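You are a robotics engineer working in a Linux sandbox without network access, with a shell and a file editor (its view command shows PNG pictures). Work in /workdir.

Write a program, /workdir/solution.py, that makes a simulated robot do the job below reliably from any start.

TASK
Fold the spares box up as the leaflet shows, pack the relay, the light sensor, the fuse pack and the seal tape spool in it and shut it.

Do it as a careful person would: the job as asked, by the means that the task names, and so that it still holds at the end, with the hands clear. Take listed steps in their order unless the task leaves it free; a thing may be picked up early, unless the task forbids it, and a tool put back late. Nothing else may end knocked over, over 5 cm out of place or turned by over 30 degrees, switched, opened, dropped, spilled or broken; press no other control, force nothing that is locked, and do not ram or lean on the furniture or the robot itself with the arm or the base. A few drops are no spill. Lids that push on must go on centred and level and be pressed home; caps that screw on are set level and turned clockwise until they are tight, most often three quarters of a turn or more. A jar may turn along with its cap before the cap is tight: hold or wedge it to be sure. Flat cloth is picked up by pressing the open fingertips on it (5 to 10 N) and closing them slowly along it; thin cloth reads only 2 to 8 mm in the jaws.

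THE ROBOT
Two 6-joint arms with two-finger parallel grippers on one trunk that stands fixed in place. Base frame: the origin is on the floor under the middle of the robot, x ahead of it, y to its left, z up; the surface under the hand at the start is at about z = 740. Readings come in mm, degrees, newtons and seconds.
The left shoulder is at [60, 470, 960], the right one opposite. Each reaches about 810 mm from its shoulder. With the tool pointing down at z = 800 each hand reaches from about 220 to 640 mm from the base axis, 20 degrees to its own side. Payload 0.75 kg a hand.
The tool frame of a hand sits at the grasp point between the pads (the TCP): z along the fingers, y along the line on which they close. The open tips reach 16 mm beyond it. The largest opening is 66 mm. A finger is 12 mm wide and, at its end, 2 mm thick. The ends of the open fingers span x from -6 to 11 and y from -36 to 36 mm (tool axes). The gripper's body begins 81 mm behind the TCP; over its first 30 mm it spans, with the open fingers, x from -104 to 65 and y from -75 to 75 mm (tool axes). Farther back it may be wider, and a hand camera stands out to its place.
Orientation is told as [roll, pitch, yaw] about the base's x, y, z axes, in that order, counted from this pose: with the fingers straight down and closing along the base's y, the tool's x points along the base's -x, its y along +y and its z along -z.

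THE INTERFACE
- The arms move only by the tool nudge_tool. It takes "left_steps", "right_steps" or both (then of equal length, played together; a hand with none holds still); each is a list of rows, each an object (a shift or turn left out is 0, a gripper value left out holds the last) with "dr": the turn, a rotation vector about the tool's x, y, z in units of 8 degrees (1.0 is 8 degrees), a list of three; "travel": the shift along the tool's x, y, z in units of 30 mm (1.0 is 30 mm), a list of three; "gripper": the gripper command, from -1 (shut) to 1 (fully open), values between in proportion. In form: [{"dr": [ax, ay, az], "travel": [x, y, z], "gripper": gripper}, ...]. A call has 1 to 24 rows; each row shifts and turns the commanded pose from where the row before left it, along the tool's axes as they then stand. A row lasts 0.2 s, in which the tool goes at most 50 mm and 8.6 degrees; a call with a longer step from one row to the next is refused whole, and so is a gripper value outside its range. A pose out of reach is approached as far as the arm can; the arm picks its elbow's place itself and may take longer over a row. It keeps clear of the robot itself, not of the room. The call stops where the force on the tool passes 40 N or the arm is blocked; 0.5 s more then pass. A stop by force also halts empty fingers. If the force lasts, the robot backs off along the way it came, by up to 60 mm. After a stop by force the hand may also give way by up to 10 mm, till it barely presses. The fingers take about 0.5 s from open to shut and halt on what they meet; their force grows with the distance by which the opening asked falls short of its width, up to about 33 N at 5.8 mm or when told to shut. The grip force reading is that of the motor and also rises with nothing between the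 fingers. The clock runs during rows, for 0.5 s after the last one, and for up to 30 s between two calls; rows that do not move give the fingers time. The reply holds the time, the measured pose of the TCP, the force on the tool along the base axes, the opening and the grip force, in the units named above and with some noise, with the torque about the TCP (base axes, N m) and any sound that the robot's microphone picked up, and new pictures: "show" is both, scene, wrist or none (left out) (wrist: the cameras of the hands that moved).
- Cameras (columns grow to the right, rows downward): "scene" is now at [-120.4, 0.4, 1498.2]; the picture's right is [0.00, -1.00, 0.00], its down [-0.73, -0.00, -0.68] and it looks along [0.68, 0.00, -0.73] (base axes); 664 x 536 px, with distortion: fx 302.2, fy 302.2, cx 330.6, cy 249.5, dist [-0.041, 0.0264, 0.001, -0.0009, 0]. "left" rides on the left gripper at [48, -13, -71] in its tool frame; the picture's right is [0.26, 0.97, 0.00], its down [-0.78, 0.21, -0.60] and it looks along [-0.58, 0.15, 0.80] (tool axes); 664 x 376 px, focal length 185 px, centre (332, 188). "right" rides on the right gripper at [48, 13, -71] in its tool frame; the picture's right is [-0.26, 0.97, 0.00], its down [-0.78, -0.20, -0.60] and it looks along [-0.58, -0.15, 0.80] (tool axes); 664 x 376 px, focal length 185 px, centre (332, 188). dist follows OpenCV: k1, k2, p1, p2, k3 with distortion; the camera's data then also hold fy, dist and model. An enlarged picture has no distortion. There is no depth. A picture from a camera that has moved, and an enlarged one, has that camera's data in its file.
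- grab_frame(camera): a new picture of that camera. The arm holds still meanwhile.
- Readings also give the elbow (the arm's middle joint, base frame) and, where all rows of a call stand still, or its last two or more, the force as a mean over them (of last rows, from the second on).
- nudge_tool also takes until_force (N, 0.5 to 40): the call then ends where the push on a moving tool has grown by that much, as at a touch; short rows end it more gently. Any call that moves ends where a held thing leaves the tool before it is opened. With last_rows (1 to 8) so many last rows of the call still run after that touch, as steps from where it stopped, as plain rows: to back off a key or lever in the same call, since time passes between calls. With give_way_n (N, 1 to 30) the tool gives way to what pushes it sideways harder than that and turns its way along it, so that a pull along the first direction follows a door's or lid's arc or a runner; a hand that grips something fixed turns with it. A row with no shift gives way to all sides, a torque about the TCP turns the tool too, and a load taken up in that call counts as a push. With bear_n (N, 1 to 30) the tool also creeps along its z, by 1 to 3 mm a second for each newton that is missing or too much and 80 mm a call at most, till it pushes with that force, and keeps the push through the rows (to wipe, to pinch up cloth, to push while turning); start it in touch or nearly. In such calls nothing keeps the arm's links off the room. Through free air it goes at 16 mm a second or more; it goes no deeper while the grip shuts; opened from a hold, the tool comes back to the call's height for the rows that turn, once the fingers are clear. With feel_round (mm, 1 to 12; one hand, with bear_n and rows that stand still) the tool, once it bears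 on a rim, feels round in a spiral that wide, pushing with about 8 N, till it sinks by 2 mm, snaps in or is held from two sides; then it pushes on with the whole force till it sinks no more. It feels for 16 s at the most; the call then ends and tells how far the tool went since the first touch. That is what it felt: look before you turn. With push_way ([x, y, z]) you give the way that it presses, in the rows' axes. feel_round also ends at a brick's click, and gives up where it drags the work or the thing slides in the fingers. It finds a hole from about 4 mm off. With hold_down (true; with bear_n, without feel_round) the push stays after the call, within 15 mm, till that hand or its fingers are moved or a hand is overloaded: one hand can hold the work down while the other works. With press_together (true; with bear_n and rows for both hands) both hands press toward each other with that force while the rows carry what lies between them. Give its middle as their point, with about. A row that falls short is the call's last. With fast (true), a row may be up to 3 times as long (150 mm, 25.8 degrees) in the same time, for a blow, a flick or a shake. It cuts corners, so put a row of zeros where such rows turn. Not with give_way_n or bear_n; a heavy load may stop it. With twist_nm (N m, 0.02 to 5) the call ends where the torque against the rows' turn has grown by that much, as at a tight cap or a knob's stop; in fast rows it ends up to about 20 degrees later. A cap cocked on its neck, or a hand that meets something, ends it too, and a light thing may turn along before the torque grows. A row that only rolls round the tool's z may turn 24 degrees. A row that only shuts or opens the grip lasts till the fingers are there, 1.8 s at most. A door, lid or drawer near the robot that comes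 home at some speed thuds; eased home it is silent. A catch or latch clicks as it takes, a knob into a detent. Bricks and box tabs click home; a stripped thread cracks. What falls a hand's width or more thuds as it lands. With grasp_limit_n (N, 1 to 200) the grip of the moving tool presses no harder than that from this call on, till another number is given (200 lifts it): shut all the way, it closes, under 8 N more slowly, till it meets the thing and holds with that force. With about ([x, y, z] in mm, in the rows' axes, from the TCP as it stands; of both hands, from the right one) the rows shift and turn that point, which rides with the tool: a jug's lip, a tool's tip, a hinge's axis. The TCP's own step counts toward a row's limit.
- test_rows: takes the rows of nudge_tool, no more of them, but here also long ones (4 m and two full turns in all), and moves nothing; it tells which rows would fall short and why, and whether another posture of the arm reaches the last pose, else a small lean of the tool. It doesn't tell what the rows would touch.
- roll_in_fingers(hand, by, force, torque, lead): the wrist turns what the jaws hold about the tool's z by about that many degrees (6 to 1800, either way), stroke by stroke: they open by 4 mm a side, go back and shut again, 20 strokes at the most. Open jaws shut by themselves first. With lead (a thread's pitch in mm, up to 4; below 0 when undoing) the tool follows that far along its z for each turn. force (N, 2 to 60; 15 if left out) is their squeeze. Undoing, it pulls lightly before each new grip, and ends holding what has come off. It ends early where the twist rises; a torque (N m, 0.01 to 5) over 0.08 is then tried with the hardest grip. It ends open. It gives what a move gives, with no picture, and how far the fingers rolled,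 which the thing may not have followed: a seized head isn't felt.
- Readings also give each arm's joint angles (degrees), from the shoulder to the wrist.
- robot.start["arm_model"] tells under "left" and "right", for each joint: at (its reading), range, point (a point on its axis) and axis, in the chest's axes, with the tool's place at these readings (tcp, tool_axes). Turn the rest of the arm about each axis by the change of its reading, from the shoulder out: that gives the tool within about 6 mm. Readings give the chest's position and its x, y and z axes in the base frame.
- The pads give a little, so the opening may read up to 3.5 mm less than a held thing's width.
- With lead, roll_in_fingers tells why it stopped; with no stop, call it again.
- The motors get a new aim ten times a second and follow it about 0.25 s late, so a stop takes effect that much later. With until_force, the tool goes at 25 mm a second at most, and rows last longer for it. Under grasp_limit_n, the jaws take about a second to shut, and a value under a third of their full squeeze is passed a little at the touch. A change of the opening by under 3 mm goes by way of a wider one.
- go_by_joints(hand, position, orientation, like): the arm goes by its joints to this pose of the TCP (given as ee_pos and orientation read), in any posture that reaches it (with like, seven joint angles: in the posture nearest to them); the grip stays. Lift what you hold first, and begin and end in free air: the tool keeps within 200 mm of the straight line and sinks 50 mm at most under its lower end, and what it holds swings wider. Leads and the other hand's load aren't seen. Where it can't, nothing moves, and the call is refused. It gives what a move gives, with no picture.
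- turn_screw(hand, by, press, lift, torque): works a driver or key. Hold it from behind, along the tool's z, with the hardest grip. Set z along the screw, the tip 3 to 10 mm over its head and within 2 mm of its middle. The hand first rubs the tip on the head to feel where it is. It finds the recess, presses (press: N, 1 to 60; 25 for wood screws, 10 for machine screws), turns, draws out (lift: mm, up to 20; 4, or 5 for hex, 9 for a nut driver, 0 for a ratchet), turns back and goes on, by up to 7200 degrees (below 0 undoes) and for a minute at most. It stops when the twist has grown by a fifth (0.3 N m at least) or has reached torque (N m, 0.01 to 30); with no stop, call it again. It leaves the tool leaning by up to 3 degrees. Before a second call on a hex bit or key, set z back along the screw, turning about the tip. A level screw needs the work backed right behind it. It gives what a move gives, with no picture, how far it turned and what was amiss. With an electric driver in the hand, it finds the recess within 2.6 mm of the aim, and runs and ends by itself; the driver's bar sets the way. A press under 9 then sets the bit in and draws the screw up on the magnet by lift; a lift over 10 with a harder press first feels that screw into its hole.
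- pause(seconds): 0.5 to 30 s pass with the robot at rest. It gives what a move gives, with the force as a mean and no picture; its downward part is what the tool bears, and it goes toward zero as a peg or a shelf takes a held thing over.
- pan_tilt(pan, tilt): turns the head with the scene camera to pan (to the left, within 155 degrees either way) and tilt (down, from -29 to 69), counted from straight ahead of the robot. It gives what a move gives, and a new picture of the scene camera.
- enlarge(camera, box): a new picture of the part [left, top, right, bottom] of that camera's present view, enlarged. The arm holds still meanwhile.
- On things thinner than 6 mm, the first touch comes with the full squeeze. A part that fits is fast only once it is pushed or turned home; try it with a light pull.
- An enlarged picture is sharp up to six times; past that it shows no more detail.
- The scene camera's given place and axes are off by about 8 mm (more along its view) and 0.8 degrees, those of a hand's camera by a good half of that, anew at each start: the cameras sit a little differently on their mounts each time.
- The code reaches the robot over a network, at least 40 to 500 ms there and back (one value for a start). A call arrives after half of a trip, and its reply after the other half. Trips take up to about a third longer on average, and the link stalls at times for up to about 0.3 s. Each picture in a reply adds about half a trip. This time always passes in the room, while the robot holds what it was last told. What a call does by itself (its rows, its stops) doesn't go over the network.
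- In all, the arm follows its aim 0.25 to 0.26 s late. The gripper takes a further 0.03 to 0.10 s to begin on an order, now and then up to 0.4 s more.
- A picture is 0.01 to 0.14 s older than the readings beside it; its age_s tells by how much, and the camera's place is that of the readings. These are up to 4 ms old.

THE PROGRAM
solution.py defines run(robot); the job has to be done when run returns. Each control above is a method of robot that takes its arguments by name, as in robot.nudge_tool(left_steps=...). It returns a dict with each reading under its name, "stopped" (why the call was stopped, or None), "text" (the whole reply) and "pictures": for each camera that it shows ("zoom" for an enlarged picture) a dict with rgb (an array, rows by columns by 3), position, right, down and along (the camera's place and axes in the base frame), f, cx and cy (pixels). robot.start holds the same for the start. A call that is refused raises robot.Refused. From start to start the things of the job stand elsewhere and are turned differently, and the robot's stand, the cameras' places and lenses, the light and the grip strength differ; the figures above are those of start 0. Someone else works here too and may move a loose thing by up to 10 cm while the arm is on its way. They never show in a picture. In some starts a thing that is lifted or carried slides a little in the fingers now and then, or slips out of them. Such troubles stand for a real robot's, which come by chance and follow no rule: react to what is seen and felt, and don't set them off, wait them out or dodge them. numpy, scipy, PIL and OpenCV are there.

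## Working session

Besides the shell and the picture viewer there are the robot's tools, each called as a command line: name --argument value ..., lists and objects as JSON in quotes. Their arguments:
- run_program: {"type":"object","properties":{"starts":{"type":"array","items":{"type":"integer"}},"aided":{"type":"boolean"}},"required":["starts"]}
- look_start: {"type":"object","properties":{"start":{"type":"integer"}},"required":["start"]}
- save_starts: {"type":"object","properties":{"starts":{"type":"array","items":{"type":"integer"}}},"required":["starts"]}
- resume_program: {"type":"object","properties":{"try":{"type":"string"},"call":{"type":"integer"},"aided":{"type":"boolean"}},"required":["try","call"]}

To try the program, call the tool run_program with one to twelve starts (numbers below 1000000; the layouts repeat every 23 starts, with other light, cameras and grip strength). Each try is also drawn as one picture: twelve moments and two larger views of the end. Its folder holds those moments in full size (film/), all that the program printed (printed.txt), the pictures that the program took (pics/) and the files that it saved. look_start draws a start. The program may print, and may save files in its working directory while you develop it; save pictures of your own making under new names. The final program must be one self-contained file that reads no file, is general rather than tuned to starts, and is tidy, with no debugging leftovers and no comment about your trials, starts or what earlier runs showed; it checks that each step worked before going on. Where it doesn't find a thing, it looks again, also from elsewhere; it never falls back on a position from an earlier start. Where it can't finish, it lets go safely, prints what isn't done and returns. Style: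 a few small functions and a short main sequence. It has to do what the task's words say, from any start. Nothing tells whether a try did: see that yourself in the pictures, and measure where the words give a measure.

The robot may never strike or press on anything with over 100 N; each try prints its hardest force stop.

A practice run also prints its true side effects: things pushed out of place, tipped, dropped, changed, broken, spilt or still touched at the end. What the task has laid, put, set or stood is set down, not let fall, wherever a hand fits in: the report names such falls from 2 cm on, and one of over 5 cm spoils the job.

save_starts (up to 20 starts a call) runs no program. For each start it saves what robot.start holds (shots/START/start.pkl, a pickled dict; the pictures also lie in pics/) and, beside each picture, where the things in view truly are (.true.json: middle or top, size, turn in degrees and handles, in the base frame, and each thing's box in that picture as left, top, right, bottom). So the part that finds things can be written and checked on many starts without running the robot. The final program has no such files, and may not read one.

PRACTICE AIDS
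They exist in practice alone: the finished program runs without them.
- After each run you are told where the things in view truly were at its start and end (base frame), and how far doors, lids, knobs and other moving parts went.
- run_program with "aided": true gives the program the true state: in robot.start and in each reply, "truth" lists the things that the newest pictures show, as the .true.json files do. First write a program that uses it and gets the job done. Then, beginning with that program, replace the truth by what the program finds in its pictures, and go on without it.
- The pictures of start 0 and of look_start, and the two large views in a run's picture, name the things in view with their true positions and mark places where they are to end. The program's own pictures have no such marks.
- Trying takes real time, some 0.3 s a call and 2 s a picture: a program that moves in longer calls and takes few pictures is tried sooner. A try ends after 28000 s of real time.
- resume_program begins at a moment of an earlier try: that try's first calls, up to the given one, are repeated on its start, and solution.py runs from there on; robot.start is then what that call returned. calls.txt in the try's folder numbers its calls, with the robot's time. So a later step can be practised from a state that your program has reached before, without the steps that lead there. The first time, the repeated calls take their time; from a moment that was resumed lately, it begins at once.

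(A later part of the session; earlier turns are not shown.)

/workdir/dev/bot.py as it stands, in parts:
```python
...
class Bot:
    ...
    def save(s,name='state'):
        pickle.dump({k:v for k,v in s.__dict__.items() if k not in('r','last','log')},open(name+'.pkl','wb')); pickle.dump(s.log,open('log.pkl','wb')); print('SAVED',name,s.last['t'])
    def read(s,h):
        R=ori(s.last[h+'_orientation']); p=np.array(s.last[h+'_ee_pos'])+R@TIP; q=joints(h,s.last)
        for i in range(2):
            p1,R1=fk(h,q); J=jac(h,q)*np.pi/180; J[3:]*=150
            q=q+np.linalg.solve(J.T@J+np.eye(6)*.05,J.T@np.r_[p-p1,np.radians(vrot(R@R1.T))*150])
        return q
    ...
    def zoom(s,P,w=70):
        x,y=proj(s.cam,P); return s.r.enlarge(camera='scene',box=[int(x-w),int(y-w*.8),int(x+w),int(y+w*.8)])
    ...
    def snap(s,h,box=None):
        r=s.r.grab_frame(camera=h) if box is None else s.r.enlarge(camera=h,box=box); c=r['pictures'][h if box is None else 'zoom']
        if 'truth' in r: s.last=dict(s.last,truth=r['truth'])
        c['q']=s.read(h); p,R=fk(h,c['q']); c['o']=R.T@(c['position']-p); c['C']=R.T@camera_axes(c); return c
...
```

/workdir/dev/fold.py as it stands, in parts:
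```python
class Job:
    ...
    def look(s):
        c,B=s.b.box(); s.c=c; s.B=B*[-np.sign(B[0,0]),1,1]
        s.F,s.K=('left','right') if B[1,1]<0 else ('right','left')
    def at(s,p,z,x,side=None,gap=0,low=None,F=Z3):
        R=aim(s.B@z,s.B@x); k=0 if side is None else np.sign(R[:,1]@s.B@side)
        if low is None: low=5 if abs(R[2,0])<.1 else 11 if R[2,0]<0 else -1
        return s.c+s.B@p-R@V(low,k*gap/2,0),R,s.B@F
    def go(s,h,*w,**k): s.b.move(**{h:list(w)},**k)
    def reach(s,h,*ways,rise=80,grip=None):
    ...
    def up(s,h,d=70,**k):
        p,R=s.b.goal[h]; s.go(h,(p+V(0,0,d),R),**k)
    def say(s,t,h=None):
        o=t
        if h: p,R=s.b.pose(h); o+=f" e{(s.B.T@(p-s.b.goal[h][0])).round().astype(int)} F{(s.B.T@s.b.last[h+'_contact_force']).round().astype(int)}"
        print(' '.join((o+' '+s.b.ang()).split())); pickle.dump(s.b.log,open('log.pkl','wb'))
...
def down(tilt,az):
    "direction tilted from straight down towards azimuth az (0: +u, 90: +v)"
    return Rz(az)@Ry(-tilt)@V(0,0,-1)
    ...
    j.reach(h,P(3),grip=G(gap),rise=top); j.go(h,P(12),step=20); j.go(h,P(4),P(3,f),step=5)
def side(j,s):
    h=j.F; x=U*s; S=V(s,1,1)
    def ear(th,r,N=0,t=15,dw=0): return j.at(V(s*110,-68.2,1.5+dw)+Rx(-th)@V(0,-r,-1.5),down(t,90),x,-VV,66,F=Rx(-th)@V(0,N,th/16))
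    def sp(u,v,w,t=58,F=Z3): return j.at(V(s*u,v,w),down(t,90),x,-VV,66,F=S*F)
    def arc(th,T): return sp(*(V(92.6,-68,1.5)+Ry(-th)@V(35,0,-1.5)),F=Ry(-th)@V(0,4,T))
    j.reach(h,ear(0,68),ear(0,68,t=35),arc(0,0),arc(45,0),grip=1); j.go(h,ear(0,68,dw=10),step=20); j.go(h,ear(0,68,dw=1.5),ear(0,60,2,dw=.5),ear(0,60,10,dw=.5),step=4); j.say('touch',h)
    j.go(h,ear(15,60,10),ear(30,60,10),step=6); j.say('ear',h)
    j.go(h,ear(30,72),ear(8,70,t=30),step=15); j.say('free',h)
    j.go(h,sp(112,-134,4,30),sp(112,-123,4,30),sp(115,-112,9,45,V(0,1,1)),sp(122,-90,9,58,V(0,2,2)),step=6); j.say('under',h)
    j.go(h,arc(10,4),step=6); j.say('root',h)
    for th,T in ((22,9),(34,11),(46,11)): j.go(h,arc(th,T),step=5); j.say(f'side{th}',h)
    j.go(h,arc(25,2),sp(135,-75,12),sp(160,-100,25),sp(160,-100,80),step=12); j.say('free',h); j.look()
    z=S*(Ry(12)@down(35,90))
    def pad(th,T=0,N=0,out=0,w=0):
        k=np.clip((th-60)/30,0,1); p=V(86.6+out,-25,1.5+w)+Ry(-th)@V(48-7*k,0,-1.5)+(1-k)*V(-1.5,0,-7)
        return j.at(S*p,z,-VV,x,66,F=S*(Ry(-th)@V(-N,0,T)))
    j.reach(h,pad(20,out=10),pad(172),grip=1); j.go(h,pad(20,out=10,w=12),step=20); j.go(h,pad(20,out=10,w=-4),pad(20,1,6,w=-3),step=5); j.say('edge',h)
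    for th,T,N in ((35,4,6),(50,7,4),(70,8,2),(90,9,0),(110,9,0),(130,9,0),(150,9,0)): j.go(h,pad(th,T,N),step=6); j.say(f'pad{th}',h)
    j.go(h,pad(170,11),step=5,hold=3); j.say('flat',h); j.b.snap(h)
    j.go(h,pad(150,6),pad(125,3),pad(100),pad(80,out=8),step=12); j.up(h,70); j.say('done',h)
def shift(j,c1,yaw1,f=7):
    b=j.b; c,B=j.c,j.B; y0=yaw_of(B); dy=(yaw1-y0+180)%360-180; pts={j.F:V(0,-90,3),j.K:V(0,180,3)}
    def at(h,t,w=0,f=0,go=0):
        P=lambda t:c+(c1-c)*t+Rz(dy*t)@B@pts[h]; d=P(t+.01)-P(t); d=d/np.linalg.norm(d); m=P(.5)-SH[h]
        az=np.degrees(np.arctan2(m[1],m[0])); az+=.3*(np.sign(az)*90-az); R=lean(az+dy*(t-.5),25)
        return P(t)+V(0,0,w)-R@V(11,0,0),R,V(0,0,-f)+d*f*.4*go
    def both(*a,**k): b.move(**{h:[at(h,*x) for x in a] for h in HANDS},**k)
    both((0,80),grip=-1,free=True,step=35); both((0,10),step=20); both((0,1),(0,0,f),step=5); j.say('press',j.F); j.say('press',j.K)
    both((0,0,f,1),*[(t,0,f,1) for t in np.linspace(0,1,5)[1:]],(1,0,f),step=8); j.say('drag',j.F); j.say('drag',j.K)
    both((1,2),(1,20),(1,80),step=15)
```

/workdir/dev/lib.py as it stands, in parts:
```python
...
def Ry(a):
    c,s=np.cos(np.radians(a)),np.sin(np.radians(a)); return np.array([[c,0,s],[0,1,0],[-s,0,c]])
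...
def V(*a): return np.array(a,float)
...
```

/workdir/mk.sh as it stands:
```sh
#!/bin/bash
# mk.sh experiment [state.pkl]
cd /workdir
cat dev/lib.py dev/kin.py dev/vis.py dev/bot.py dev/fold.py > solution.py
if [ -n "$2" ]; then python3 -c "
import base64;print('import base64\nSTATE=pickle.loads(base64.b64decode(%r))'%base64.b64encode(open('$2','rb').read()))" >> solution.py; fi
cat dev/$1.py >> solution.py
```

```bash
cd /workdir && cat dev/vis.py mock.py mont.py
```

```text
from scipy.optimize import least_squares
from scipy.ndimage import map_coordinates
HALF=[(0,-173.7),(31,-173.7),(32,-176.8),(63,-176.8),(64,-173.7),(81,-173.7),(83.7,-126.4),(83.7,-119.6),(87.5,-119.6),(90.5,-128.5),(122,-128.5),(132.5,-109.7),(132.5,-68.2),(134.6,-68.2),
 (134.6,68.2),(132.5,68.2),(132.5,103.4),(122,123),(90.5,123),(87.5,119.6),(83,119.6),(83,126.4),(95,132),(109,148),(122,171),(122,229.7),(83,245),(83,252.7),(76.8,252.7),(65.7,291.7),(0,291.7)]
OUT=np.array(HALF+[(-u,v) for u,v in HALF[-2:0:-1]])
def edge_points(poly=OUT,gap=4):
    P=[];N=[];I=[]
    for i,(a,b) in enumerate(zip(poly,np.roll(poly,-1,0))):
        L=np.linalg.norm(b-a)
        if L<15 or (abs(a[0])<110 and abs(b[0])<110 and 125<a[1]<172) or (125<min(a[1],b[1])<170): continue
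        t=(b-a)/L
        for s in np.arange(3,L-2.9,gap): P.append(np.r_[a+t*s,3]);N.append([t[1],-t[0],0]);I.append(i)
    return np.array(P),np.array(N),np.array(I)
def camera_axes(c): return np.stack([c['right'],c['down'],c['along']],1)
def fit_blank(c,R,t,reaches=(30,15,8,4,3),dbg=None):
    "R,t: box -> camera"
    rgb=c['rgb'].astype(np.float32); ch=cv2.GaussianBlur(rgb[...,0]-rgb[...,2],(0,0),.8); lum=rgb.mean(2); H,W=ch.shape
    P,N,I=edge_points()
    def pr(X,R,t):
        Y=X@R.T+t; z=np.maximum(Y[:,2:],1); return Y[:,:2]/z*c['f']+[c['cx'],c['cy']]
    for reach in reaches:
        a=pr(P,R,t); T=pr(P+np.cross(N,[0,0,1]),R,t)-a; n=np.stack([T[:,1],-T[:,0]],1); n/=np.linalg.norm(n,axis=1)[:,None]+1e-9
        n*=np.sign(((pr(P+N,R,t)-a)*n).sum(1))[:,None]
        s=np.arange(-reach-2,reach+2.1,.5); X=a[:,None]+s[None,:,None]*n[:,None]
        pro=map_coordinates(ch,[X[...,1],X[...,0]],order=1,mode='nearest'); g=pro[:,:-4]-pro[:,4:]
        k=g[:,1:-1].argmax(1)+1; r=np.arange(len(P)); g0,g1,g2=g[r,k-1],g[r,k],g[r,k+1]
        off=s[k+2]+.5*np.clip(.5*(g0-g2)/np.minimum(g0-2*g1+g2,-1e-6),-1,1); E=a+off[:,None]*n
        o=E+n*7; out=map_coordinates(lum,[o[:,1],o[:,0]],order=1,mode='nearest'); i_=E-n*3; inn=map_coordinates(lum,[i_[:,1],i_[:,0]],order=1,mode='nearest')
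        ok=(g1>12)&(out>inn*.8)&(E[:,0]>3)&(E[:,1]>3)&(E[:,0]<W-4)&(E[:,1]<H-4)
        if ok.sum()<30: return None
        f=lambda x:((pr(P[ok],Rot.from_rotvec(x[:3]/300).as_matrix()@R,t+x[3:])-E[ok])*n[ok]).sum(1)
        sol=least_squares(lambda x:np.r_[f(x),x*.02],np.zeros(6),loss='cauchy',f_scale=reach/6)
        x=sol.x; res=f(x); R=Rot.from_rotvec(x[:3]/300).as_matrix()@R; t=t+x[3:]
    if dbg is not None:
        dbg.update(I=I[ok],res=res,scale=np.abs(((pr(P+N,R,t)-pr(P,R,t))*n).sum(1))[ok],E=E[ok],a=pr(P,R,t),cov=np.linalg.inv(sol.jac.T@sol.jac))
    return R,t,int((np.abs(res)<1).sum()),int(ok.sum())
import sys,pickle,numpy as np,builtins,os
src=open('solution.py').read(); exec(src)
GIVE=GIVE*0; lag=lambda *a:np.zeros(6); import copy; S0=copy.deepcopy(STATE); S0['cmd']={h:fk(h,S0['des'][h]) for h in HANDS}
if 'F' in S0: S0['F']={h:Z3 for h in HANDS}
def body(h,q,gap):
    p,R=fk(h,q); g=gap/2; P,_,_=frames(h,q)
    S=[(5,s*(g+1),0,0) for s in(1,-1)]+[(x,s*(g+10),-51,10) for s in(1,-1) for x in(-8,14)]+[(0,y,-112,16) for y in(-59,-30,0,30,59)]+[(-83,0,-116,22),(-50,0,-135,15),(48,-13 if h=='left' else 13,-90,12),(0,0,-150,32),(0,0,-190,30)]
    S=np.array(S,float); C=p+S[:,:3]@R.T
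    return np.r_[C,[P[3]+(P[2]-P[3])*t for t in(0,.2,.4)]],np.r_[S[:,3],35,30,30]
class Fake:
    class Refused(Exception): pass
    def __init__(s,box):
        s.boxp=box; s.cmd={h:STATE['cmd'][h] for h in HANDS}; s.q={h:STATE['des'][h] for h in HANDS}; s.gap={h:66 for h in HANDS}; s.t=0; s.lastw={}; s.start=s.rd()
    def rd(s):
        r=dict(t=s.t,stopped=None,text='t:',pictures={},truth=[dict(name='spares box',centre=[*s.boxp[:2],741],yaw=s.boxp[2],tilt=0)])
        for h in HANDS:
            q=s.q[h]+lag(h,s.q[h],0); p,R=fk(h,q); r.update({h+'_ee_pos':p-R@TIP,h+'_orientation':rpy(R),h+'_joint angles':np.insert(q*SG[h],2,0),h+'_contact_force':np.zeros(3),h+'_wrist_torque':np.zeros(3),h+'_finger_gap':s.gap[h],h+'_finger_force':0})
        return r
    def warn(s,k,t):
        import traceback; st=[f for f in traceback.extract_stack() if f.filename=='<string>' and f.name not in('go','move','reach','up','sync')][-1]
        if s.lastw.get(k,(-9,))[0]<s.t-1.5: out('WARN',st.name,k,' '.join(str(t).replace('np.float64','').replace('np.int64','').split()),'|',src.split('\n')[st.lineno-1].strip()[:40])
        s.lastw[k]=(s.t,)
    def check(s):
        Bd={h:body(h,s.q[h],s.gap[h]) for h in HANDS}
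        for h in HANDS:
            C,r=Bd[h]; q=s.q[h]
            if (C[2:,2]-r[2:]).min()<744: s.warn(h+' table',((C[2:,2]-r[2:]).min().round(),(C[2:,2]-r[2:]).argmin()+2))
            m=(C[:,2]-r<835)&(C[:,0]-r<210)
            if m.any(): s.warn(h+' platform',C[m][0])
            if (C[:,0]+r).max()>600: s.warn(h+' far',(C[:,0]+r).max().round())
            if abs(q[4])<8: s.warn(h+' singular',q)
        d=np.linalg.norm(Bd['left'][0][:,None]-Bd['right'][0],axis=2)-Bd['left'][1][:,None]-Bd['right'][1]
        if d.min()<8: s.warn('hands',(d.min().round(),np.unravel_index(d.argmin(),d.shape)))
    def nudge_tool(s,**k):
        rows={h:k[h+'_steps'] for h in HANDS if h+'_steps' in k}
        for i in range(len(next(iter(rows.values())))):
            for h in rows:
                w=rows[h][i]; p,R=s.cmd[h]; tr=V(*w.get('travel',(0,0,0)))*30; dr=V(*w.get('dr',(0,0,0)))*8
                if np.linalg.norm(tr)>50 or np.linalg.norm(dr)>8.6: s.warn('row',(tr,dr))
                Q=R@rotv(dr); s.cmd[h]=(p-R@TIP+R@tr+Q@TIP,Q); q=ik(h,*s.cmd[h],s.q[h])
                if q is None: s.warn('reach',s.cmd[h][0])
                else: s.q[h]=q
                if 'gripper' in w: s.gap[h]=33*(w['gripper']+1)
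            s.t+=.2; s.check()
        s.t+=1; return s.rd()
    def go_by_joints(s,hand,position,orientation,like):
        R=ori(orientation); s.cmd[hand]=(V(*position)+R@TIP,R); s.q[hand]=ik(hand,*s.cmd[hand],np.delete(like,2)*SG[hand]); s.t+=4; s.check(); return s.rd()
    def pause(s,seconds): s.t+=seconds; return s.rd()
out=print
for n in ('snap','zoom','save'): setattr(Bot,n,lambda *a,**k:None)
for box in eval(sys.argv[1]) if len(sys.argv)>1 else [(421,35,173)]:
    builtins.print=lambda *a,**k:None
    STATE=copy.deepcopy(S0); f=Fake(box)
    try: run(f); out('ok',box,round(f.t))
    except Exception as e:
        import traceback; out('FAIL',box,repr(e),[(t.name,src.split('\n')[t.lineno-1].strip()[:70]) for t in traceback.extract_tb(e.__traceback__) if t.filename=='<string>' and t.name not in('go','move','up','solve','run')])
import sys,glob
from PIL import Image, ImageDraw
def mont(files,out,cols=3,w=664):
    ims=[Image.open(f).convert('RGB') for f in files]
    ims=[i.resize((w,int(i.height*w/i.width)),Image.LANCZOS) for i in ims]
    rows=[ims[i:i+cols] for i in range(0,len(ims),cols)]
    H=sum(max(i.height for i in r) for r in rows)
    W=Image.new('RGB',(w*min(cols,len(ims)),H)); y=0;k=0
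    for r in rows:
        for j,i in enumerate(r):
            W.paste(i,(j*w,y)); ImageDraw.Draw(W).text((j*w+3,y+3),files[k].split('/')[-1],fill=(255,255,0)); k+=1
        y+=max(i.height for i in r)
    W.save(out)
if __name__=='__main__':
    run=sorted(glob.glob('runs/*'))[-1] if sys.argv[1]=='last' else glob.glob('runs/'+sys.argv[1]+'*')[0]
    cols=int(sys.argv[2]); w=int(sys.argv[3])
    fs=[f for f in sorted(glob.glob(run+'/pics/*.png')) if '/000_' not in f]
    if len(sys.argv)>4: fs=eval('fs['+sys.argv[4]+']') if ':' in sys.argv[4] else [fs[int(i)] for i in sys.argv[4].split(',')]
    print(run,len(fs)); mont(fs,'pics/m.png',cols,w)
```

View /workdir/start0/pics/000_scene.png

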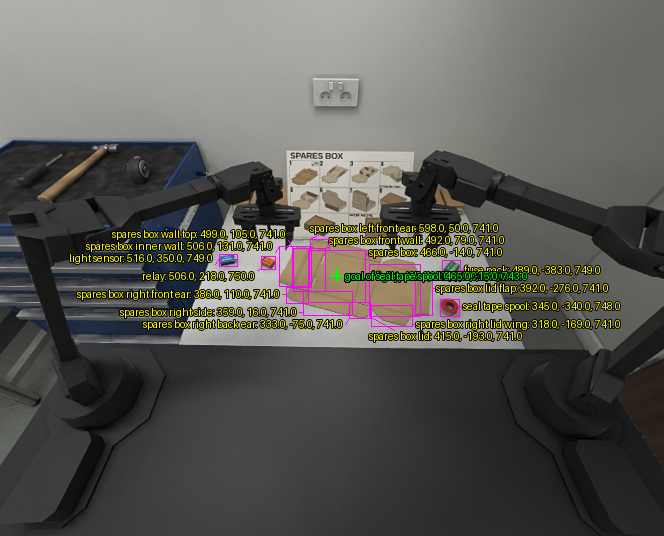

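```bash
cd /workdir && ls pics runs runs/027_start19 runs/027_start19/film; cat shots/19/pics/000_scene.true.json | head -c 5000
```

```text
pics:
m.png
ov0.png
ov1.png
rect.png

runs:
002_start0
003_start0
004_start0
005_start0
006_start2
006_start5
006_start7
007_start19
008_start19
009_start19
010_start19
011_start19
012_start19
013_start19
014_start19
015_start19
016_start19
017_start19
018_start19
019_start19
020_start19
021_start19
022_start19
023_start19
024_start19
025_start19
026_start19
027_start19

runs/027_start19:
calls.txt
film
film.png
held.pkl
log.pkl
pics
printed.txt
solution.py

runs/027_start19/film:
00_69s.png
01_77s.png
02_77s.png
03_83s.png
04_88s.png
05_94s.png
06_94s.png
07_100s.png
08_106s.png
09_112s.png
10_112s.png
11_113s.png
{"time_s": 0.0, "things": [{"name": "spares box", "centre": [421.0, 35.0, 741.0], "size": [173.0, 143.0, 3.0], "yaw": 173.0, "tilt": 0, "foot_top_z": [740.0, 743.0], "box": [297, 268, 360, 328]}, {"name": "relay", "centre": [395.0, 363.0, 750.0], "size": [43.0, 27.0, 21.0], "yaw": -28.0, "tilt": 0, "foot_top_z": [740.0, 761.0], "box": [197, 288, 216, 306]}, {"name": "spares box inside", "top": [421.0, 33.0, 743.0], "size": [146.0, 106.0], "yaw": 173.0}, {"name": "light sensor", "centre": [548.0, 375.0, 749.0], "size": [55.0, 30.0, 18.0], "yaw": -155.0, "tilt": 0, "foot_top_z": [740.0, 758.0], "box": [211, 245, 225, 262]}, {"name": "fuse pack", "centre": [286.0, -350.0, 749.0], "size": [50.0, 32.0, 19.0], "yaw": 38.0, "tilt": 0, "foot_top_z": [740.0, 759.0], "box": [474, 333, 502, 360]}, {"name": "seal tape spool", "centre": [447.0, -420.0, 748.0], "size": [50.0, 50.0, 17.0], "yaw": -107.0, "tilt": 0, "foot_top_z": [740.0, 757.0], "box": [487, 284, 509, 302]}, {"name": "spares box right front ear", "centre": [323.0, 144.0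, 741.0], "handles": [[330.0, 167.0, 741.0]], "moves": "turns", "axis": [0.99, -0.12, 0.0], "pivot": [319.0, 116.0, 741.0], "now": -0.0, "shut_open": [90.0, 0.0], "box": [271, 317, 297, 335]}, {"name": "spares box wall top", "centre": [436.0, 157.0, 741.0], "moves": "turns", "axis": [0.99, -0.12, 0.0], "pivot": [435.0, 153.0, 741.0], "now": -0.0, "shut_open": [90.0, 0.0], "box": [276, 266, 294, 315]}, {"name": "spares box inner wall", "centre": [439.0, 184.0, 741.0], "handles": [[441.0, 199.0, 741.0]], "moves": "turns", "axis": [0.99, -0.12, 0.0], "pivot": [436.0, 160.0, 741.0], "now": 0.0, "shut_open": [90.0, 0.0], "box": [259, 264, 292, 315]}, {"name": "spares box front wall", "centre": [433.0, 130.0, 741.0], "moves": "turns", "axis": [0.99, -0.12, 0.0], "pivot": [430.0, 106.0, 741.0], "now": -0.0, "shut_open": [90.0, 0.0], "box": [278, 265, 311, 319]}, {"name": "spares box right side", "centre": [311.0, 48.0, 741.0], "moves": "turns", "axis": [0.12, 0.99, 0.0], "pivot": [335.0, 45.0, 741.0], "now": 0.0, "shut_open": [90.0, 0.0], "box": [293, 319, 352, 345]}, {"name": "spares box left front ear", "centre": [543.0, 118.0, 741.0], "handles": [[536.0, 142.0, 741.0]], "moves": "turns", "axis": [0.99, -0.12, 0.0], "pivot": [540.0, 89.0, 741.0], "now": -0.0, "shut_open": [90.0, 0.0], "box": [292, 255, 315, 268]}, {"name": "spares box left side", "centre": [531.0, 22.0, 741.0], "moves": "turns", "axis": [-0.12, -0.99, 0.0], "pivot": [507.0, 24.0, 741.0], "now": 0.0, "shut_open": [90.0, 0.0], "box": [312, 256, 361, 274]}, {"name": "spares box right back ear", "centre": [300.0, -47.0, 741.0], "handles": [[302.0, -68.0, 741.0]], "moves": "turns", "axis": [-0.99, 0.12, 0.0], "pivot": [303.0, -20.0, 741.0], "now": 0.0, "shut_open": [90.0, 0.0], "box": [349, 328, 373, 346]}, {"name":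 "spares box back wall", "centre": [410.0, -60.0, 741.0], "moves": "turns", "axis": [-0.99, 0.12, 0.0], "pivot": [413.0, -36.0, 741.0], "now": -0.0, "shut_open": [90.0, 0.0], "box": [352, 274, 378, 331]}, {"name": "spares box right lid wing", "centre": [299.0, -141.0, 741.0], "handles": [[284.0, -151.0, 741.0]], "moves": "turns", "axis": [0.12, 0.99, 0.0], "pivot": [318.0, -141.0, 741.0], "now": 0.0, "shut_open": [90.0, 0.0], "box": [374, 329, 423, 351]}]}
```

```bash
cd /workdir && sed -i 's/z=S\*(Ry(12)@down(35,90))/z=S*(Ry(12 if s>0 else 7)@down(35 if s>0 else 45,90))/; s/V(86.6+out,-25,1.5+w)/V(86.6+out,-35,1.5+w)/' dev/fold.py && ./mk.sh e14 held.pkl && python3 mock.py "[(403,23,178),(390,15,180)]"; cat dev/e13.py; tail -5 runs/027_start19/calls.txt
```

```text
WARN side left platform [221.5 114.3 849.2] | j.reach(h,pad(20,out=10),pad(172),grip=1
WARN side left far 601.0 | j.go(h,arc(10,4),step=6); j.say('root',h
WARN side left far 604.0 | j.go(h,arc(25,2),sp(135,-75,12),sp(160,-
WARN side left far 601.0 | j.reach(h,pad(20,out=10),pad(172),grip=1
ok (403, 23, 178) 104
WARN side left platform [221.7 129. 836.9] | j.go(h,arc(10,4),step=6); j.say('root',h
WARN side left platform [219. 132.5 844.3] | j.go(h,arc(25,2),sp(135,-75,12),sp(160,-
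WARN side left platform [195.7 66.3 834.3] | j.reach(h,pad(20,out=10),pad(172),grip=1
WARN side left platform [205.5 99.3 849.3] | j.reach(h,pad(20,out=10),pad(172),grip=1
WARN side left far 603.0 | j.go(h,arc(25,2),sp(135,-75,12),sp(160,-
ok (390, 15, 180) 104
def run(robot):
    b=Bot(robot,STATE); b.quiet=True; b.dyaw=-.4; c,B=b.box(); W=lambda *p: c+B@V(*p); y=yaw_of(B)
    def RR(t): return B@Rx(t)@aim([0,0,-1],[1,0,0])
    def pt(v,w,F=Z3,t=15): return (*finger(W(106,v,w),RR(t),low=5),B@F)
    def arc(th,r,f=0,n=3.5,t=15): p=V(0,-68.2,1.5)+Rx(-th)@V(0,-r,n); return pt(p[1],p[2],Rx(-th)@V(0,f,0),t)
    def A(): return b.truth().get('right front ear',{}).get('now')
    def F(): return B.T@b.last.get('left_mean force',b.last['left_contact_force'])
    b.sync('left',*pt(-85,90)[:2]); b.move(left=[pt(-40,80),arc(120,48,t=5)]); print(A())
    a0=120
    for top in (90,70,50,30,10,3):
        b.move(left=[arc(t,48,t=5) for t in np.linspace(a0,top,7)],step=12,hold=3); m=A(); f=F()
        b.move(left=[arc(t,48,t=5) for t in np.linspace(top,a0,5)],step=15,hold=3); print(top,m,f,A(),F())
53 107.3 s nudge_tool
54 108.6 s nudge_tool
55 110.1 s nudge_tool
56 111.7 s nudge_tool
57 113.0 s nudge_tool
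```

resume_program --try "027_start19" --call 44 --aided true

```text
start 19: the program ran to its end; ended at 180 s after 53 calls; force stops 0; side effects: kit box is still touched; picture: runs/028_start19/film.png
truly, at the start (base frame, mm): spares box middle [421.0, 35.0, 741.0], turned 173.0 degrees; relay middle [395.0, 363.0, 750.0], turned -28.0 degrees; spares box inside top [421.0, 33.0, 743.0], turned 173.0 degrees; light sensor middle [548.0, 375.0, 749.0], turned -155.0 degrees; fuse pack middle [286.0, -350.0, 749.0], turned 38.0 degrees; seal tape spool middle [447.0, -420.0, 748.0], turned -107.0 degrees; spares box right front ear middle [323.0, 144.0, 741.0], turned to -0.0 degrees (shut 90.0, open 0.0); spares box wall top middle [436.0, 157.0, 741.0], turned to -0.0 degrees (shut 90.0, open 0.0); spares box inner wall middle [439.0, 184.0, 741.0], turned to 0.0 degrees (shut 90.0, open 0.0); spares box front wall middle [433.0, 130.0, 741.0], turned to -0.0 degrees (shut 90.0, open 0.0); spares box right side middle [311.0, 48.0, 741.0], turned to 0.0 degrees (shut 90.0, open 0.0); spares box left front ear middle [543.0, 118.0, 741.0], turned to -0.0 degrees (shut 90.0, open 0.0); spares box left side middle [531.0, 22.0, 741.0], turned to 0.0 degrees (shut 90.0, open 0.0); spares box right back ear middle [300.0, -47.0, 741.0], turned to 0.0 degrees (shut 90.0, open 0.0); spares box back wall middle [410.0, -60.0, 741.0], turned to -0.0 degrees (shut 90.0, open 0.0); spares box right lid wing middle [299.0, -141.0, 741.0], turned to 0.0 degrees (shut 90.0, open 0.0)
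truly, at the end (base frame, mm): spares box middle [402.0, 22.0, 741.0], turned 178.0 degrees; relay middle [395.0, 363.0, 750.0], turned -28.0 degrees; spares box inside top [402.0, 20.0, 743.0], turned 178.0 degrees; light sensor middle [548.0, 375.0, 749.0], turned -155.0 degrees; fuse pack middle [286.0, -350.0, 749.0], turned 38.0 degrees; seal tape spool middle [447.0, -420.0, 748.0], turned -107.0 degrees; spares box back wall middle [399.0, -74.0, 741.0], turned to 0.1 degrees (shut 90.0, open 0.0); spares box front wall middle [406.0, 118.0, 742.0], turned to 0.0 degrees (shut 90.0, open 0.0); spares box left side middle [513.0, 18.0, 743.0], turned to 4.5 degrees (shut 90.0, open 0.0); spares box left front ear middle [513.0, 93.0, 772.0], turned to 76.7 degrees (shut 90.0, open 0.0); spares box right side middle [292.0, 26.0, 742.0], turned to 0.1 degrees (shut 90.0, open 0.0); spares box wall top middle [407.0, 145.0, 742.0], turned to 0.1 degrees (shut 90.0, open 0.0); spares box left back ear middle [509.0, -77.0, 743.0], turned to 0.2 degrees (shut 90.0, open 0.0); spares box right front ear middle [295.0, 108.0, 767.0], turned to 60.7 degrees (shut 90.0, open 0.0); spares box right back ear middle [289.0, -69.0, 742.0], turned to 0.1 degrees (shut 90.0, open 0.0); spares box inner wall middle [407.0, 172.0, 742.0], turned to 0.0 degrees (shut 90.0, open 0.0)
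truly, parts that move: spares box right front ear turns from 90 (shut) to 0 (open) degrees: -0 at the start, -0 to 118.2 on the way, 60.7 at the end; spares box wall top turns from 90 (shut) to 0 (open) degrees: -0 at the start, -0 to 0.1 on the way, 0.1 at the end; spares box inner wall turns from 90 (shut) to 0 (open) degrees: 0 at the start, 0 to 0 on the way, 0 at the end; spares box front wall turns from 90 (shut) to 0 (open) degrees: -0 at the start, -0 to -0 on the way, 0 at the end; spares box right side turns from 90 (shut) to 0 (open) degrees: 0 at the start, 0 to 1.9 on the way, 0.1 at the end; spares box left front ear turns from 90 (shut) to 0 (open) degrees: -0 at the start, -0 to 138.8 on the way, 76.7 at the end; spares box left side turns from 90 (shut) to 0 (open) degrees: 0 at the start, 0 to 17.9 on the way, 4.5 at the end; spares box right back ear turns from 90 (shut) to 0 (open) degrees: 0 at the start, 0 to 0.1 on the way, 0.1 at the end
touch e[-2 -1 0] F[ 1 -16 7] box [402, 22] 178
ear e[-1 0 1] F[ 1 -13 5] box [402, 22] 178 rfe:30
free e[ 0 0 -1] F[0 1 1] box [402, 22] 178 rfe:10
under e[1 3 1] F[ 0 -1 0] box [402, 22] 178 rfe:29
root e[-7 0 3] F[ 1 -7 0] box [402, 22] 178 rfe:118 rs:2
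side22 e[-13 8 17] F[ 2 -1 -2] box [402, 22] 178 rfe:114 rs:2
side34 e[-24 7 22] F[ 1 0 -2] box [402, 22] 178 rfe:106 rs:2
side46 e[-29 4 21] F[-1 -1 -1] box [402, 22] 178 rfe:100 rs:2
free e[ 0 0 -1] F[-1 1 -2] box [402, 22] 178 rfe:61
edge e[-20 -8 1] F[ 0 -1 1] box [402, 22] 178 rfe:61
pad35 e[-25 -9 4] F[-1 0 -2] box [402, 22] 178 rfe:61
pad50 e[-29 -9 9] F[-1 0 -1] box [402, 22] 178 rfe:61
pad70 e[-29 -11 8] F[ 1 1 -1] box [402, 22] 178 rfe:61
pad90 e[-31 -14 6] F[ 1 -1 0] box [402, 22] 178 rfe:61
pad110 e[-27 -17 0] F[ 2 -1 1] box [402, 22] 178 rfe:61
pad130 e[-19 -16 -6] F[ 0 -1 1] box [402, 22] 178 rfe:61
pad150 e[ -9 -13 -12] F[ 1 -1 1] box [402, 22] 178 rfe:61
flat e[ -6 -11 -8] F[ 6 -9 17] box [402, 22] 178 rfe:61
done e[0 2 1] F[-1 1 0] box [402, 22] 178 rfe:61
SAVED near 132.7
touch e[ 0 -1 0] F[ 2 -13 1] box [402, 22] 178 rfe:61
ear e[-1 3 6] F[ 1 -11 6] box [402, 22] 178 lfe:35 rfe:61
free e[-1 0 1] F[-3 2 -1] box [402, 22] 178 lfe:14 rfe:61
under e[2 5 3] F[ 3 -4 0] box [402, 22] 178 lfe:35 ls:1 rfe:61
root e[ 3 13 12] F[ 2 -3 1] box [402, 22] 178 lfe:139 rfe:61
side22 e[12 27 21] F[-3 1 -2] box [402, 22] 178 lfe:135 rfe:61
side34 e[21 36 22] F[-3 0 -2] box [402, 22] 178 lfe:136 rfe:61
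side46 e[28 39 17] F[-3 1 -2] box [402, 22] 178 lfe:138 rfe:61
free e[ 1 -1 -2] F[-4 2 -2] box [402, 22] 178 lfe:77 rfe:61
edge e[ 8 5 -3] F[-7 1 1] box [402, 22] 178 lfe:77 rfe:61
pad35 e[13 8 -7] F[-7 1 -3] box [402, 22] 178 lfe:82 ls:14 rfe:61
pad50 e[19 15 -1] F[-5 2 -1] box [402, 22] 178 lfe:86 ls:18 rfe:61
pad70 e[26 18 -5] F[-2 2 -2] box [402, 22] 178 lfe:76 ls:5 rfe:61
pad90 e[31 20 -9] F[-2 1 -2] box [402, 22] 178 lfe:76 ls:5 rfe:61
pad110 e[ 33 15 -16] F[-3 1 -1] box [402, 22] 178 lfe:76 ls:5 rfe:61
pad130 e[ 30 7 -20] F[-2 1 -2] box [402, 22] 178 lfe:76 ls:5 rfe:61
pad150 e[ 24 3 -18] F[0 0 1] box [402, 22] 178 lfe:76 ls:5 rfe:61
flat e[17 3 -8] F[ 6 -5 19] box [402, 22] 178 lfe:76 ls:5 rfe:61
done e[0 0 0] F[ 0 0 -2] box [402, 22] 178 lfe:77 ls:4 rfe:61
SAVED state 179.5
```

```bash
cd /workdir && for i in 6 7 8 9 10; do echo "--- e$i"; cat dev/e$i.py; done; for r in 008 009 010 011 012 013 014 015 016; do echo "== $r"; tail -n 14 runs/${r}_start19/printed.txt | cut -c1-110; done
```

```text
--- e6
def run(robot):
    b=Bot(robot,STATE); b.quiet=False; b.dyaw=-.4
    p,R=b.cmd['right']
    for x,y in ((60,-200),(120,-200),(160,-200),(180,-200),(200,-200),(220,-200),(200,-50),(200,-400),(240,-400)):
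        r=robot.test_rows(right_steps=[{'travel':list(R.T@(V(x,y,950)-p)/30)}]+[{'travel':[0,0,1/3]}]*20)
        print(x,y,r['text'][:170])
    drag(b,V(440,-20,740),210)
    b.save()
    c,B=b.box(); W=lambda *p: c+B@V(*p)
    L=lean(-65,45); R=lean(yaw_of(B)+180,45,90)
    low=V(0,34,0)*np.sign(-(R@V(0,1,0))[2]); at=lambda *p:(W(*p)-R@low,R)
    b.move(left=[(W(0,-30,100),L)],right=[at(150,20,100)],grip={'left':-1,'right':1},free=True)
    b.move(left=[(W(0,-30,15),L)],right=[at(145,20,12)]); b.settle('left','right')
    b.move(left=[(W(0,-30,-4),L)],step=5,hold=1)
    c,B=b.box()
    for w in (6,3,1,0,-1,-2): b.move(right=[at(143,20,w)],step=3,hold=1)
    b.snap('right')
    for u in (139,135,131,127,123): b.move(right=[at(u,20,-1)],step=3,hold=1)
    b.snap('right')
    for w in (1,3,5,8,12,16): b.move(right=[at(123,20,w)],hold=1)
    b.snap('right'); b.zoom(W(110,10,0),60)
--- e7
def run(robot):
    b=Bot(robot,STATE); b.quiet=True; rng=np.random.default_rng(1); log=[]
    for h,s in (('right',1),('left',-1)):
      for P,R in ((V(420,-s*50,800),lean(s*50,40,0)),(V(350,-s*250,800),lean(s*50,15,s*60))):
        b.sync(h,P+V(0,0,60),R); b.dirn[h]*=0; b.bias[h]*=0
        b.move(**{h:[(P,R)]},comp=False)
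        def rec(tag):
            qc=ik(h,*b.cmd[h],near=b.des[h]); log.append((h,tag,qc,b.read(h),b.last[h+'_contact_force'],b.last['t']))
        rec('go')
        for k in range(3): b.last=robot.pause(seconds=2); rec('wait')
        q0=b.des[h].copy()
        for a in (.5,1,1.5,2,3,2.5,2,1.5,1,0,-3,-2.5,-2,-1.5,-1,0,3,-3,3,0):
            q=q0+a*V(1,.7,-1,1,1,1)
            b.move(**{h:[b.true(h,q)]},comp=False); rec(a)
      b.move(**{h:[PARK[h]]},free=True,comp=False)
    pickle.dump(log,open('id.pkl','wb'))
--- e8
def run(robot):
    b=Bot(robot,STATE); b.quiet=False; b.dyaw=-.4; W=lambda *p: c+B@V(*p)
    h='left'
    def at(u,w,beta,gap,v=-20,tilt=15):
        R=B@Ry(-beta)@Rx(tilt)@aim([0,0,-1],[0,-1,0]); o=B@Ry(-beta)@V(gap/2,0,0)
        return W(u,v,w)+o-R@V(11 if R[2,0]<0 else -1,0,0),R
    def G(): print('   gap',b.last[h+'_finger_gap'],b.last[h+'_finger_force']); return b.last[h+'_finger_gap']
    for lim,deep,top in ((10,-12,14),(14,-16,30)):
        c,B=b.box()
        b.move(left=[at(76,80,-3,66)],grip=1,free=True)
        b.move(left=[at(76,10,-3,66)],step=15)
        b.move(left=[at(76,-5,-3,66)],step=4)
        b.move(left=[at(76,deep,-3,60)],grip=-1,grasp_limit_n=lim,hold=2); g=G()
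        b.move(left=[at(76,deep-4,0,g),at(76,deep-4,top,g)],turn=4); g=G(); b.snap(h)
        b.last=robot.pause(seconds=3); b.rep(h); G()
        b.move(left=[b.goal[h]],grip=1,hold=2)
        b.move(left=[at(76,70,top,66)]); b.snap(h)
--- e9
def run(robot):
    b=Bot(robot,STATE); b.quiet=True; b.dyaw=-.4; out=[]
    for h,P,R in (('right',V(420,-250,740),lean(30,10,0)),('left',V(470,260,740),lean(-80,25,0))):
        b.move(**{h:[(P+V(0,0,80),R)]},grip=-1,free=True); b.move(**{h:[(P+V(0,0,10),R)]},step=15); n=len(b.log)
        for d in ((0,0,-2),(0,0,-4),(0,0,-6),(0,0,-8),(4,0,-8),(8,0,-8),(0,0,-8),(-8,0,-8),(0,0,-8),(0,8,-8),(0,0,-8),(0,-8,-8),(0,0,-8),(0,0,-4)):
            b.move(**{h:[(P+d,R)]},step=4,hold=3,comp=False)
        out+=b.log[n:]
        b.move(**{h:[(P+V(0,0,80),R)]})
        pickle.dump(out,open('k.pkl','wb'))
--- e10
def run(robot):
    b=Bot(robot,STATE); b.quiet=True; b.dyaw=-.4; c,B=b.box(); W=lambda *p: c+B@V(*p); y=yaw_of(B)
    H=lean(y-90-10,42); hold=lambda w,f=0,fu=0:(*finger(W(-25,15,w),H),B@V(fu,0,-f))
    R=B@Ry(8)@Rx(30)@aim([0,0,-1],[0,-1,0]); sd=np.sign(R[:,1]@B[:,0])
    def edge(u,w,fu=0,fw=0): return (*finger(W(u,0,w),R,sd),B@V(-fu,0,-fw))
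    def arc(th,f,fw=0): return (*finger(W(*(V(86.6,0,1.5)+Ry(-th)@V(48,0,-1.5))),R,sd),B@(Ry(-th)@V(-f,0,-fw)))
    def tip():
        p,Q=b.pose('left'); print('tip',B.T@(p+Q@V(11,sd*b.last['left_finger_gap']/2,0)-c),b.last['left_finger_gap'],(B.T@b.last['left_contact_force']),(B.T@b.last['right_contact_force']),b.ang())
    b.move(right=[hold(80)],left=[edge(144,80)],grip=1,free=True)
    b.move(right=[hold(12)],left=[edge(140,10)],step=15)
    b.move(right=[hold(3),hold(3,20)],step=4,hold=1)
    b.move(left=[edge(140,0)],step=4,hold=1); tip()
    b.move(left=[edge(134.6,0,2,1),edge(134.6,0,18,1)],right=[hold(3,20),hold(3,20,12)],step=4,hold=1); tip()
    for th in (4,8,12,16,20,25,30,40,50,60):
        b.move(left=[arc(th,18)],step=4); tip()
    b.snap('left'); b.zoom(c,90); b.save()
== 008
t=94 R[126.3 25.4 78.8] e[ 7 6 55] F[-1 -1 3] box [422, 32] 173
t=95 R[126.2 25.5 78.8] e[ 7 6 56] F[-1 -1 3] box [422, 32] 173
t=96 R[126.2 25.5 78.7] e[ 7 6 57] F[ 0 -1 3] box [422, 32] 173
t=97 R[125. 25.3 79.7] e[10 5 57] F[0 2 0] box [422, 32] 173
t=98 R[121.9 24.6 79.2] e[11 5 56] F[1 3 0] box [422, 32] 173
t=100 R[118.4 23.9 79.2] e[11 4 56] F[ 1 -1 0] box [422, 32] 173
t=101 R[114.5 24.8 78.5] e[12 5 55] F[ 0 -1 1] box [422, 32] 173
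t=102 R[110.5 25.7 78.3] e[12 6 55] F[0 2 0] box [422, 32] 173
t=103 R[109.3 22.2 85.9] e[10 2 61] F[0 3 0] box [422, 32] 173
t=104 R[109.3 24.6 86.2] e[10 5 59] F[ 0 2 -1] box [422, 32] 173
t=106 R[109.4 24.1 86.1] e[10 4 57] F[ 0 -2 -1] box [422, 32] 173
t=107 R[109.3 25.2 86.3] e[10 5 54] F[ 0 -2 -1] box [422, 32] 173
t=108 R[109.4 27.3 86.5] e[10 7 50] F[ 0 0 -1] box [422, 32] 173
t=109 R[109.4 25.9 89.9] e[10 6 50] F[1 1 0] box [422, 32] 173
== 009
t=111 R[122. 25.3 25.7] e[3 5 2] F[5 6 9] box [442, 17] -178
t=112 R[121.4 24.3 25.7] e[2 4 3] F[ 6 8 11] box [442, 17] -178
t=113 R[121.4 23.5 25.7] e[2 3 4] F[ 5 7 12] box [442, 17] -178
t=114 R[120.5 22.1 25.6] e[6 2 3] F[ 5 7 10] box [442, 17] -178
t=116 R[119.1 19.4 25.7] e[ 8 -1 3] F[ 5 6 10] box [442, 17] -178
t=117 R[117.8 17.7 25.6] e[11 -2 3] F[6 5 9] box [442, 17] -178
t=118 R[115.7 15.9 25.7] e[13 -4 3] F[6 5 9] box [442, 17] -178
t=120 R[113.2 14.7 25.7] e[14 -5 3] F[7 4 8] box [442, 17] -178
t=121 R[110.4 16.1 26. ] e[11 -4 1] F[ 2 -3 1] box [442, 17] -178
t=122 R[110. 17.7 25.7] e[11 -2 -1] F[ 2 -2 2] box [442, 17] -178
t=123 R[111.1 19.8 25.9] e[11 0 -3] F[ 1 -4 0] box [443, 17] -178
t=124 R[110.6 24.3 26. ] e[11 4 -6] F[ 2 -3 0] box [443, 17] -178
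t=125 R[110.5 27.1 26.1] e[ 11 7 -10] F[ 2 -3 -2] box [443, 17] -178
t=126 R[103.5 30.9 31.2] e[ 4 11 -9] F[-2 -3 -2] box [443, 17] -178
== 010
== 011
  File "<frozen runpy>", line 203, in _run_module_as_main
  File "<frozen runpy>", line 88, in _run_code
  File "solution.py", line 238, in run
    b.move(left=[at(76,-7,beta,b.last[h+'_finger_gap'])],turn=2); print(b.last[h+'_finger_gap'],b.last[h+'_fin
    ~~~~~~^^^^^^^^^^^^^^^^^^^^^^^^^^^^^^^^^^^^^^^^^^^^^^^^^^^^^^
  File "solution.py", line 125, in move
    a[h]=qs[h][-1] if qs[h] else s.des[h]; p,R=s.true(h,a[h]); P,Q=ways[h][k]; b[h]=s.solve(h,P,Q,None if free
                                                                                    ~~~~~~~^^^^^^^^^^^^^^^^^^^
  File "solution.py", line 114, in solve
    if (q<LO+2).any() or (q>HI-2).any(): raise Exception(f'{h} joint limit {q} {p}')
                                         ^^^^^^^^^^^^^^^^^^^^^^^^^^^^^^^^^^^^^^^^^^^
Exception: left joint limit [-45.6  74.7  29.5 -20.  106.4  51.2] [350.8  59.6 733. ]
== 012
  NOTE stops so far: 1, the hardest at 40 N
t=95 L[108.1 -6.8 5.1] e[-1 3 9] F[ 1 -3 5] box [426, 28] 173
  NOTE stops so far: 1, the hardest at 40 N
t=97 L[115. -3.1 4.5] e[-2 11 19] F[ 7 -6 17] box [436, 22] 173
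   gap 39.7 4.2
  NOTE stops so far: 1, the hardest at 40 N
t=99 L[106. -3. 6.4] e[-5 8 14] F[ 2 -1 2] box [444, 22] 172
   gap 0.0 17.4
t=103 L[106.1 -3.2 6.5] e[-5 8 14] F[2 0 3] box [444, 22] 172
   gap 0.0 17.2
  NOTE stops so far: 1, the hardest at 40 N
t=105 L[132.8 -4.9 22.3] e[ 0 16 30] F[ 9 -5 20] box [465, 9] 172 rbe:1
  NOTE stops so far: 1, the hardest at 40 N
t=106 L[142.7 -14.3 98.5] e[-2 2 10] F[-3 2 -1] box [465, 11] 171 rbe:1
== 013
  File "<frozen runpy>", line 203, in _run_module_as_main
  File "<frozen runpy>", line 88, in _run_code
  File "solution.py", line 229, in run
    b.move(**{h:[(P+d,R)]},step=4,hold=3,comp=False)
    ~~~~~~^^^^^^^^^^^^^^^^^^^^^^^^^^^^^^^^^^^^^^^^^^
  File "solution.py", line 125, in move
    a[h]=qs[h][-1] if qs[h] else s.des[h]; p,R=s.true(h,a[h]); P,Q=ways[h][k]; b[h]=s.solve(h,P,Q,None if free
                                                                                    ~~~~~~~^^^^^^^^^^^^^^^^^^^
  File "solution.py", line 114, in solve
    if (q<LO+2).any() or (q>HI-2).any(): raise Exception(f'{h} joint limit {q} {p}')
                                         ^^^^^^^^^^^^^^^^^^^^^^^^^^^^^^^^^^^^^^^^^^^
Exception: left joint limit [-24.5  26.3 128.1 -52.5  33.1 173.5] [330. 250. 737.]
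== 014
  NOTE stopped in row 4 (left hand): the force on the tool passed its limit at 40 N (the readings are from aft
== 015
SAVED state 93.9
== 016
t=85 L[109. -12.6 9.6] e[-2 3 8] F[ 8 -9 21] box [421, 34] 173
    tip [141.2 -21.7   7.4] 64.3
t=86 L[108.9 -12.6 9.5] e[-2 3 8] F[ 7 -9 25] box [421, 34] 173
    tip [141.  -21.7   7.3] 64.1
t=88 L[108.3 -12.4 9.6] e[2 4 8] F[ 13 -10 25] box [421, 34] 173
    tip [140.  -21.9   7.7] 63.4
t=89 L[105.6 -9.3 9.6] e[3 7 8] F[12 -7 22] box [422, 34] 173
    tip [136.7 -18.8   7.7] 64.3
t=91 L[101.3 -8. 9.3] e[-1 8 7] F[ 8 0 16] box [422, 34] 173
    tip [132.7 -17.4   6.9] 64.6
t=92 L[ 85.7 -13.9 9.4] e[-17 1 8] F[ 6 2 10] box [422, 35] 173
    tip [117.8 -23.3   6.4] 65.3
t=93 L[ 68.9 -25.3 9. ] e[-33 -10 7] F[3 1 8] box [422, 35] 173
    tip [101.1 -33.5   5.6] 65.2
```

```bash
cd /workdir && python3 - <<'E'
import re
s=open('dev/fold.py').read()
a=s.index('def side(j,s):'); b=s.index('def shift(')
new='''def side(j,s,be=12,ga=30,v=-35):
    h=j.F; x=U*s; S=V(s,1,1); z=S*(Ry(be)@down(ga,90))
    def pad(th,T=0,N=0,out=0,w=0,deep=0):
        k=np.clip((th-60)/30,0,1); p=V(86.6+out,v,1.5+w)+Ry(-th)@V(48-7*k,0,-1.5)+(1-k)*deep*V(-np.sin(np.radians(be)),0,-1)
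        return j.at(S*p,z,-VV,x,66,F=S*(Ry(-th)@V(-N,0,T)))
    j.reach(h,pad(0,out=5),pad(172),grip=1); j.go(h,pad(0,out=5,w=10),step=20)
    j.go(h,pad(0,out=5,w=1),pad(0,-1.5,out=5),pad(0,-1.5,4),pad(0,-1,15),step=4); j.say('edge',h)
    for th in (8,14,20): j.go(h,pad(th,min(th*.27,6),15),step=4,hold=3); j.say(f'lift{th}',h)
    j.go(h,pad(20,3,4),pad(18,0,0,out=8),step=4); j.say('off',h)
    j.go(h,pad(0,out=5,w=1),pad(0,-1.5,out=5),pad(0,-1.5,5,out=-1),step=4); j.say('edge',h)
    for th,T,N,d in ((12,3,7,3),(24,6,8,4),(36,8,8,5),(50,8,5,7),(70,8,2,7),(90,9,0,7),(110,9,0,7),(130,9,0,7),(150,9,0,7)): j.go(h,pad(th,T,N,deep=d),step=6); j.say(f'pad{th}',h)
    j.go(h,pad(170,11),step=5,hold=3); j.say('flat',h); j.b.snap(h)
    j.go(h,pad(150,6),pad(125,3),pad(100),pad(80,out=8),step=12); j.up(h,70); j.say('done',h)
'''
open('dev/fold.py','w').write(s[:a]+new+s[b:])
E
cat > dev/e14.py <<'E'
def run(robot):
    b=Bot(robot,STATE); j=Job(b)
    side(j,1,10,30); j.look(); b.save('near'); side(j,-1,8,42); b.zoom(j.c,90); b.save()
E
./mk.sh e14 held.pkl && python3 mock.py "[(403,23,178)]"
```

```text
WARN side left platform [224.1 108.3 846.5] | j.reach(h,pad(0,out=5),pad(172),grip=1);
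WARN side left platform [223.3 108.4 847.9] | j.go(h,pad(0,out=5,w=1),pad(0,-1.5,out=5
WARN side hands ((5.0), ((11), (11))) | j.go(h,pad(170,11),step=5,hold=3); j.say
WARN side left far 602.0 | j.reach(h,pad(0,out=5),pad(172),grip=1);
WARN side left far 602.0 | j.go(h,pad(20,3,4),pad(18,0,0,out=8),ste
ok (403, 23, 178) 74
```

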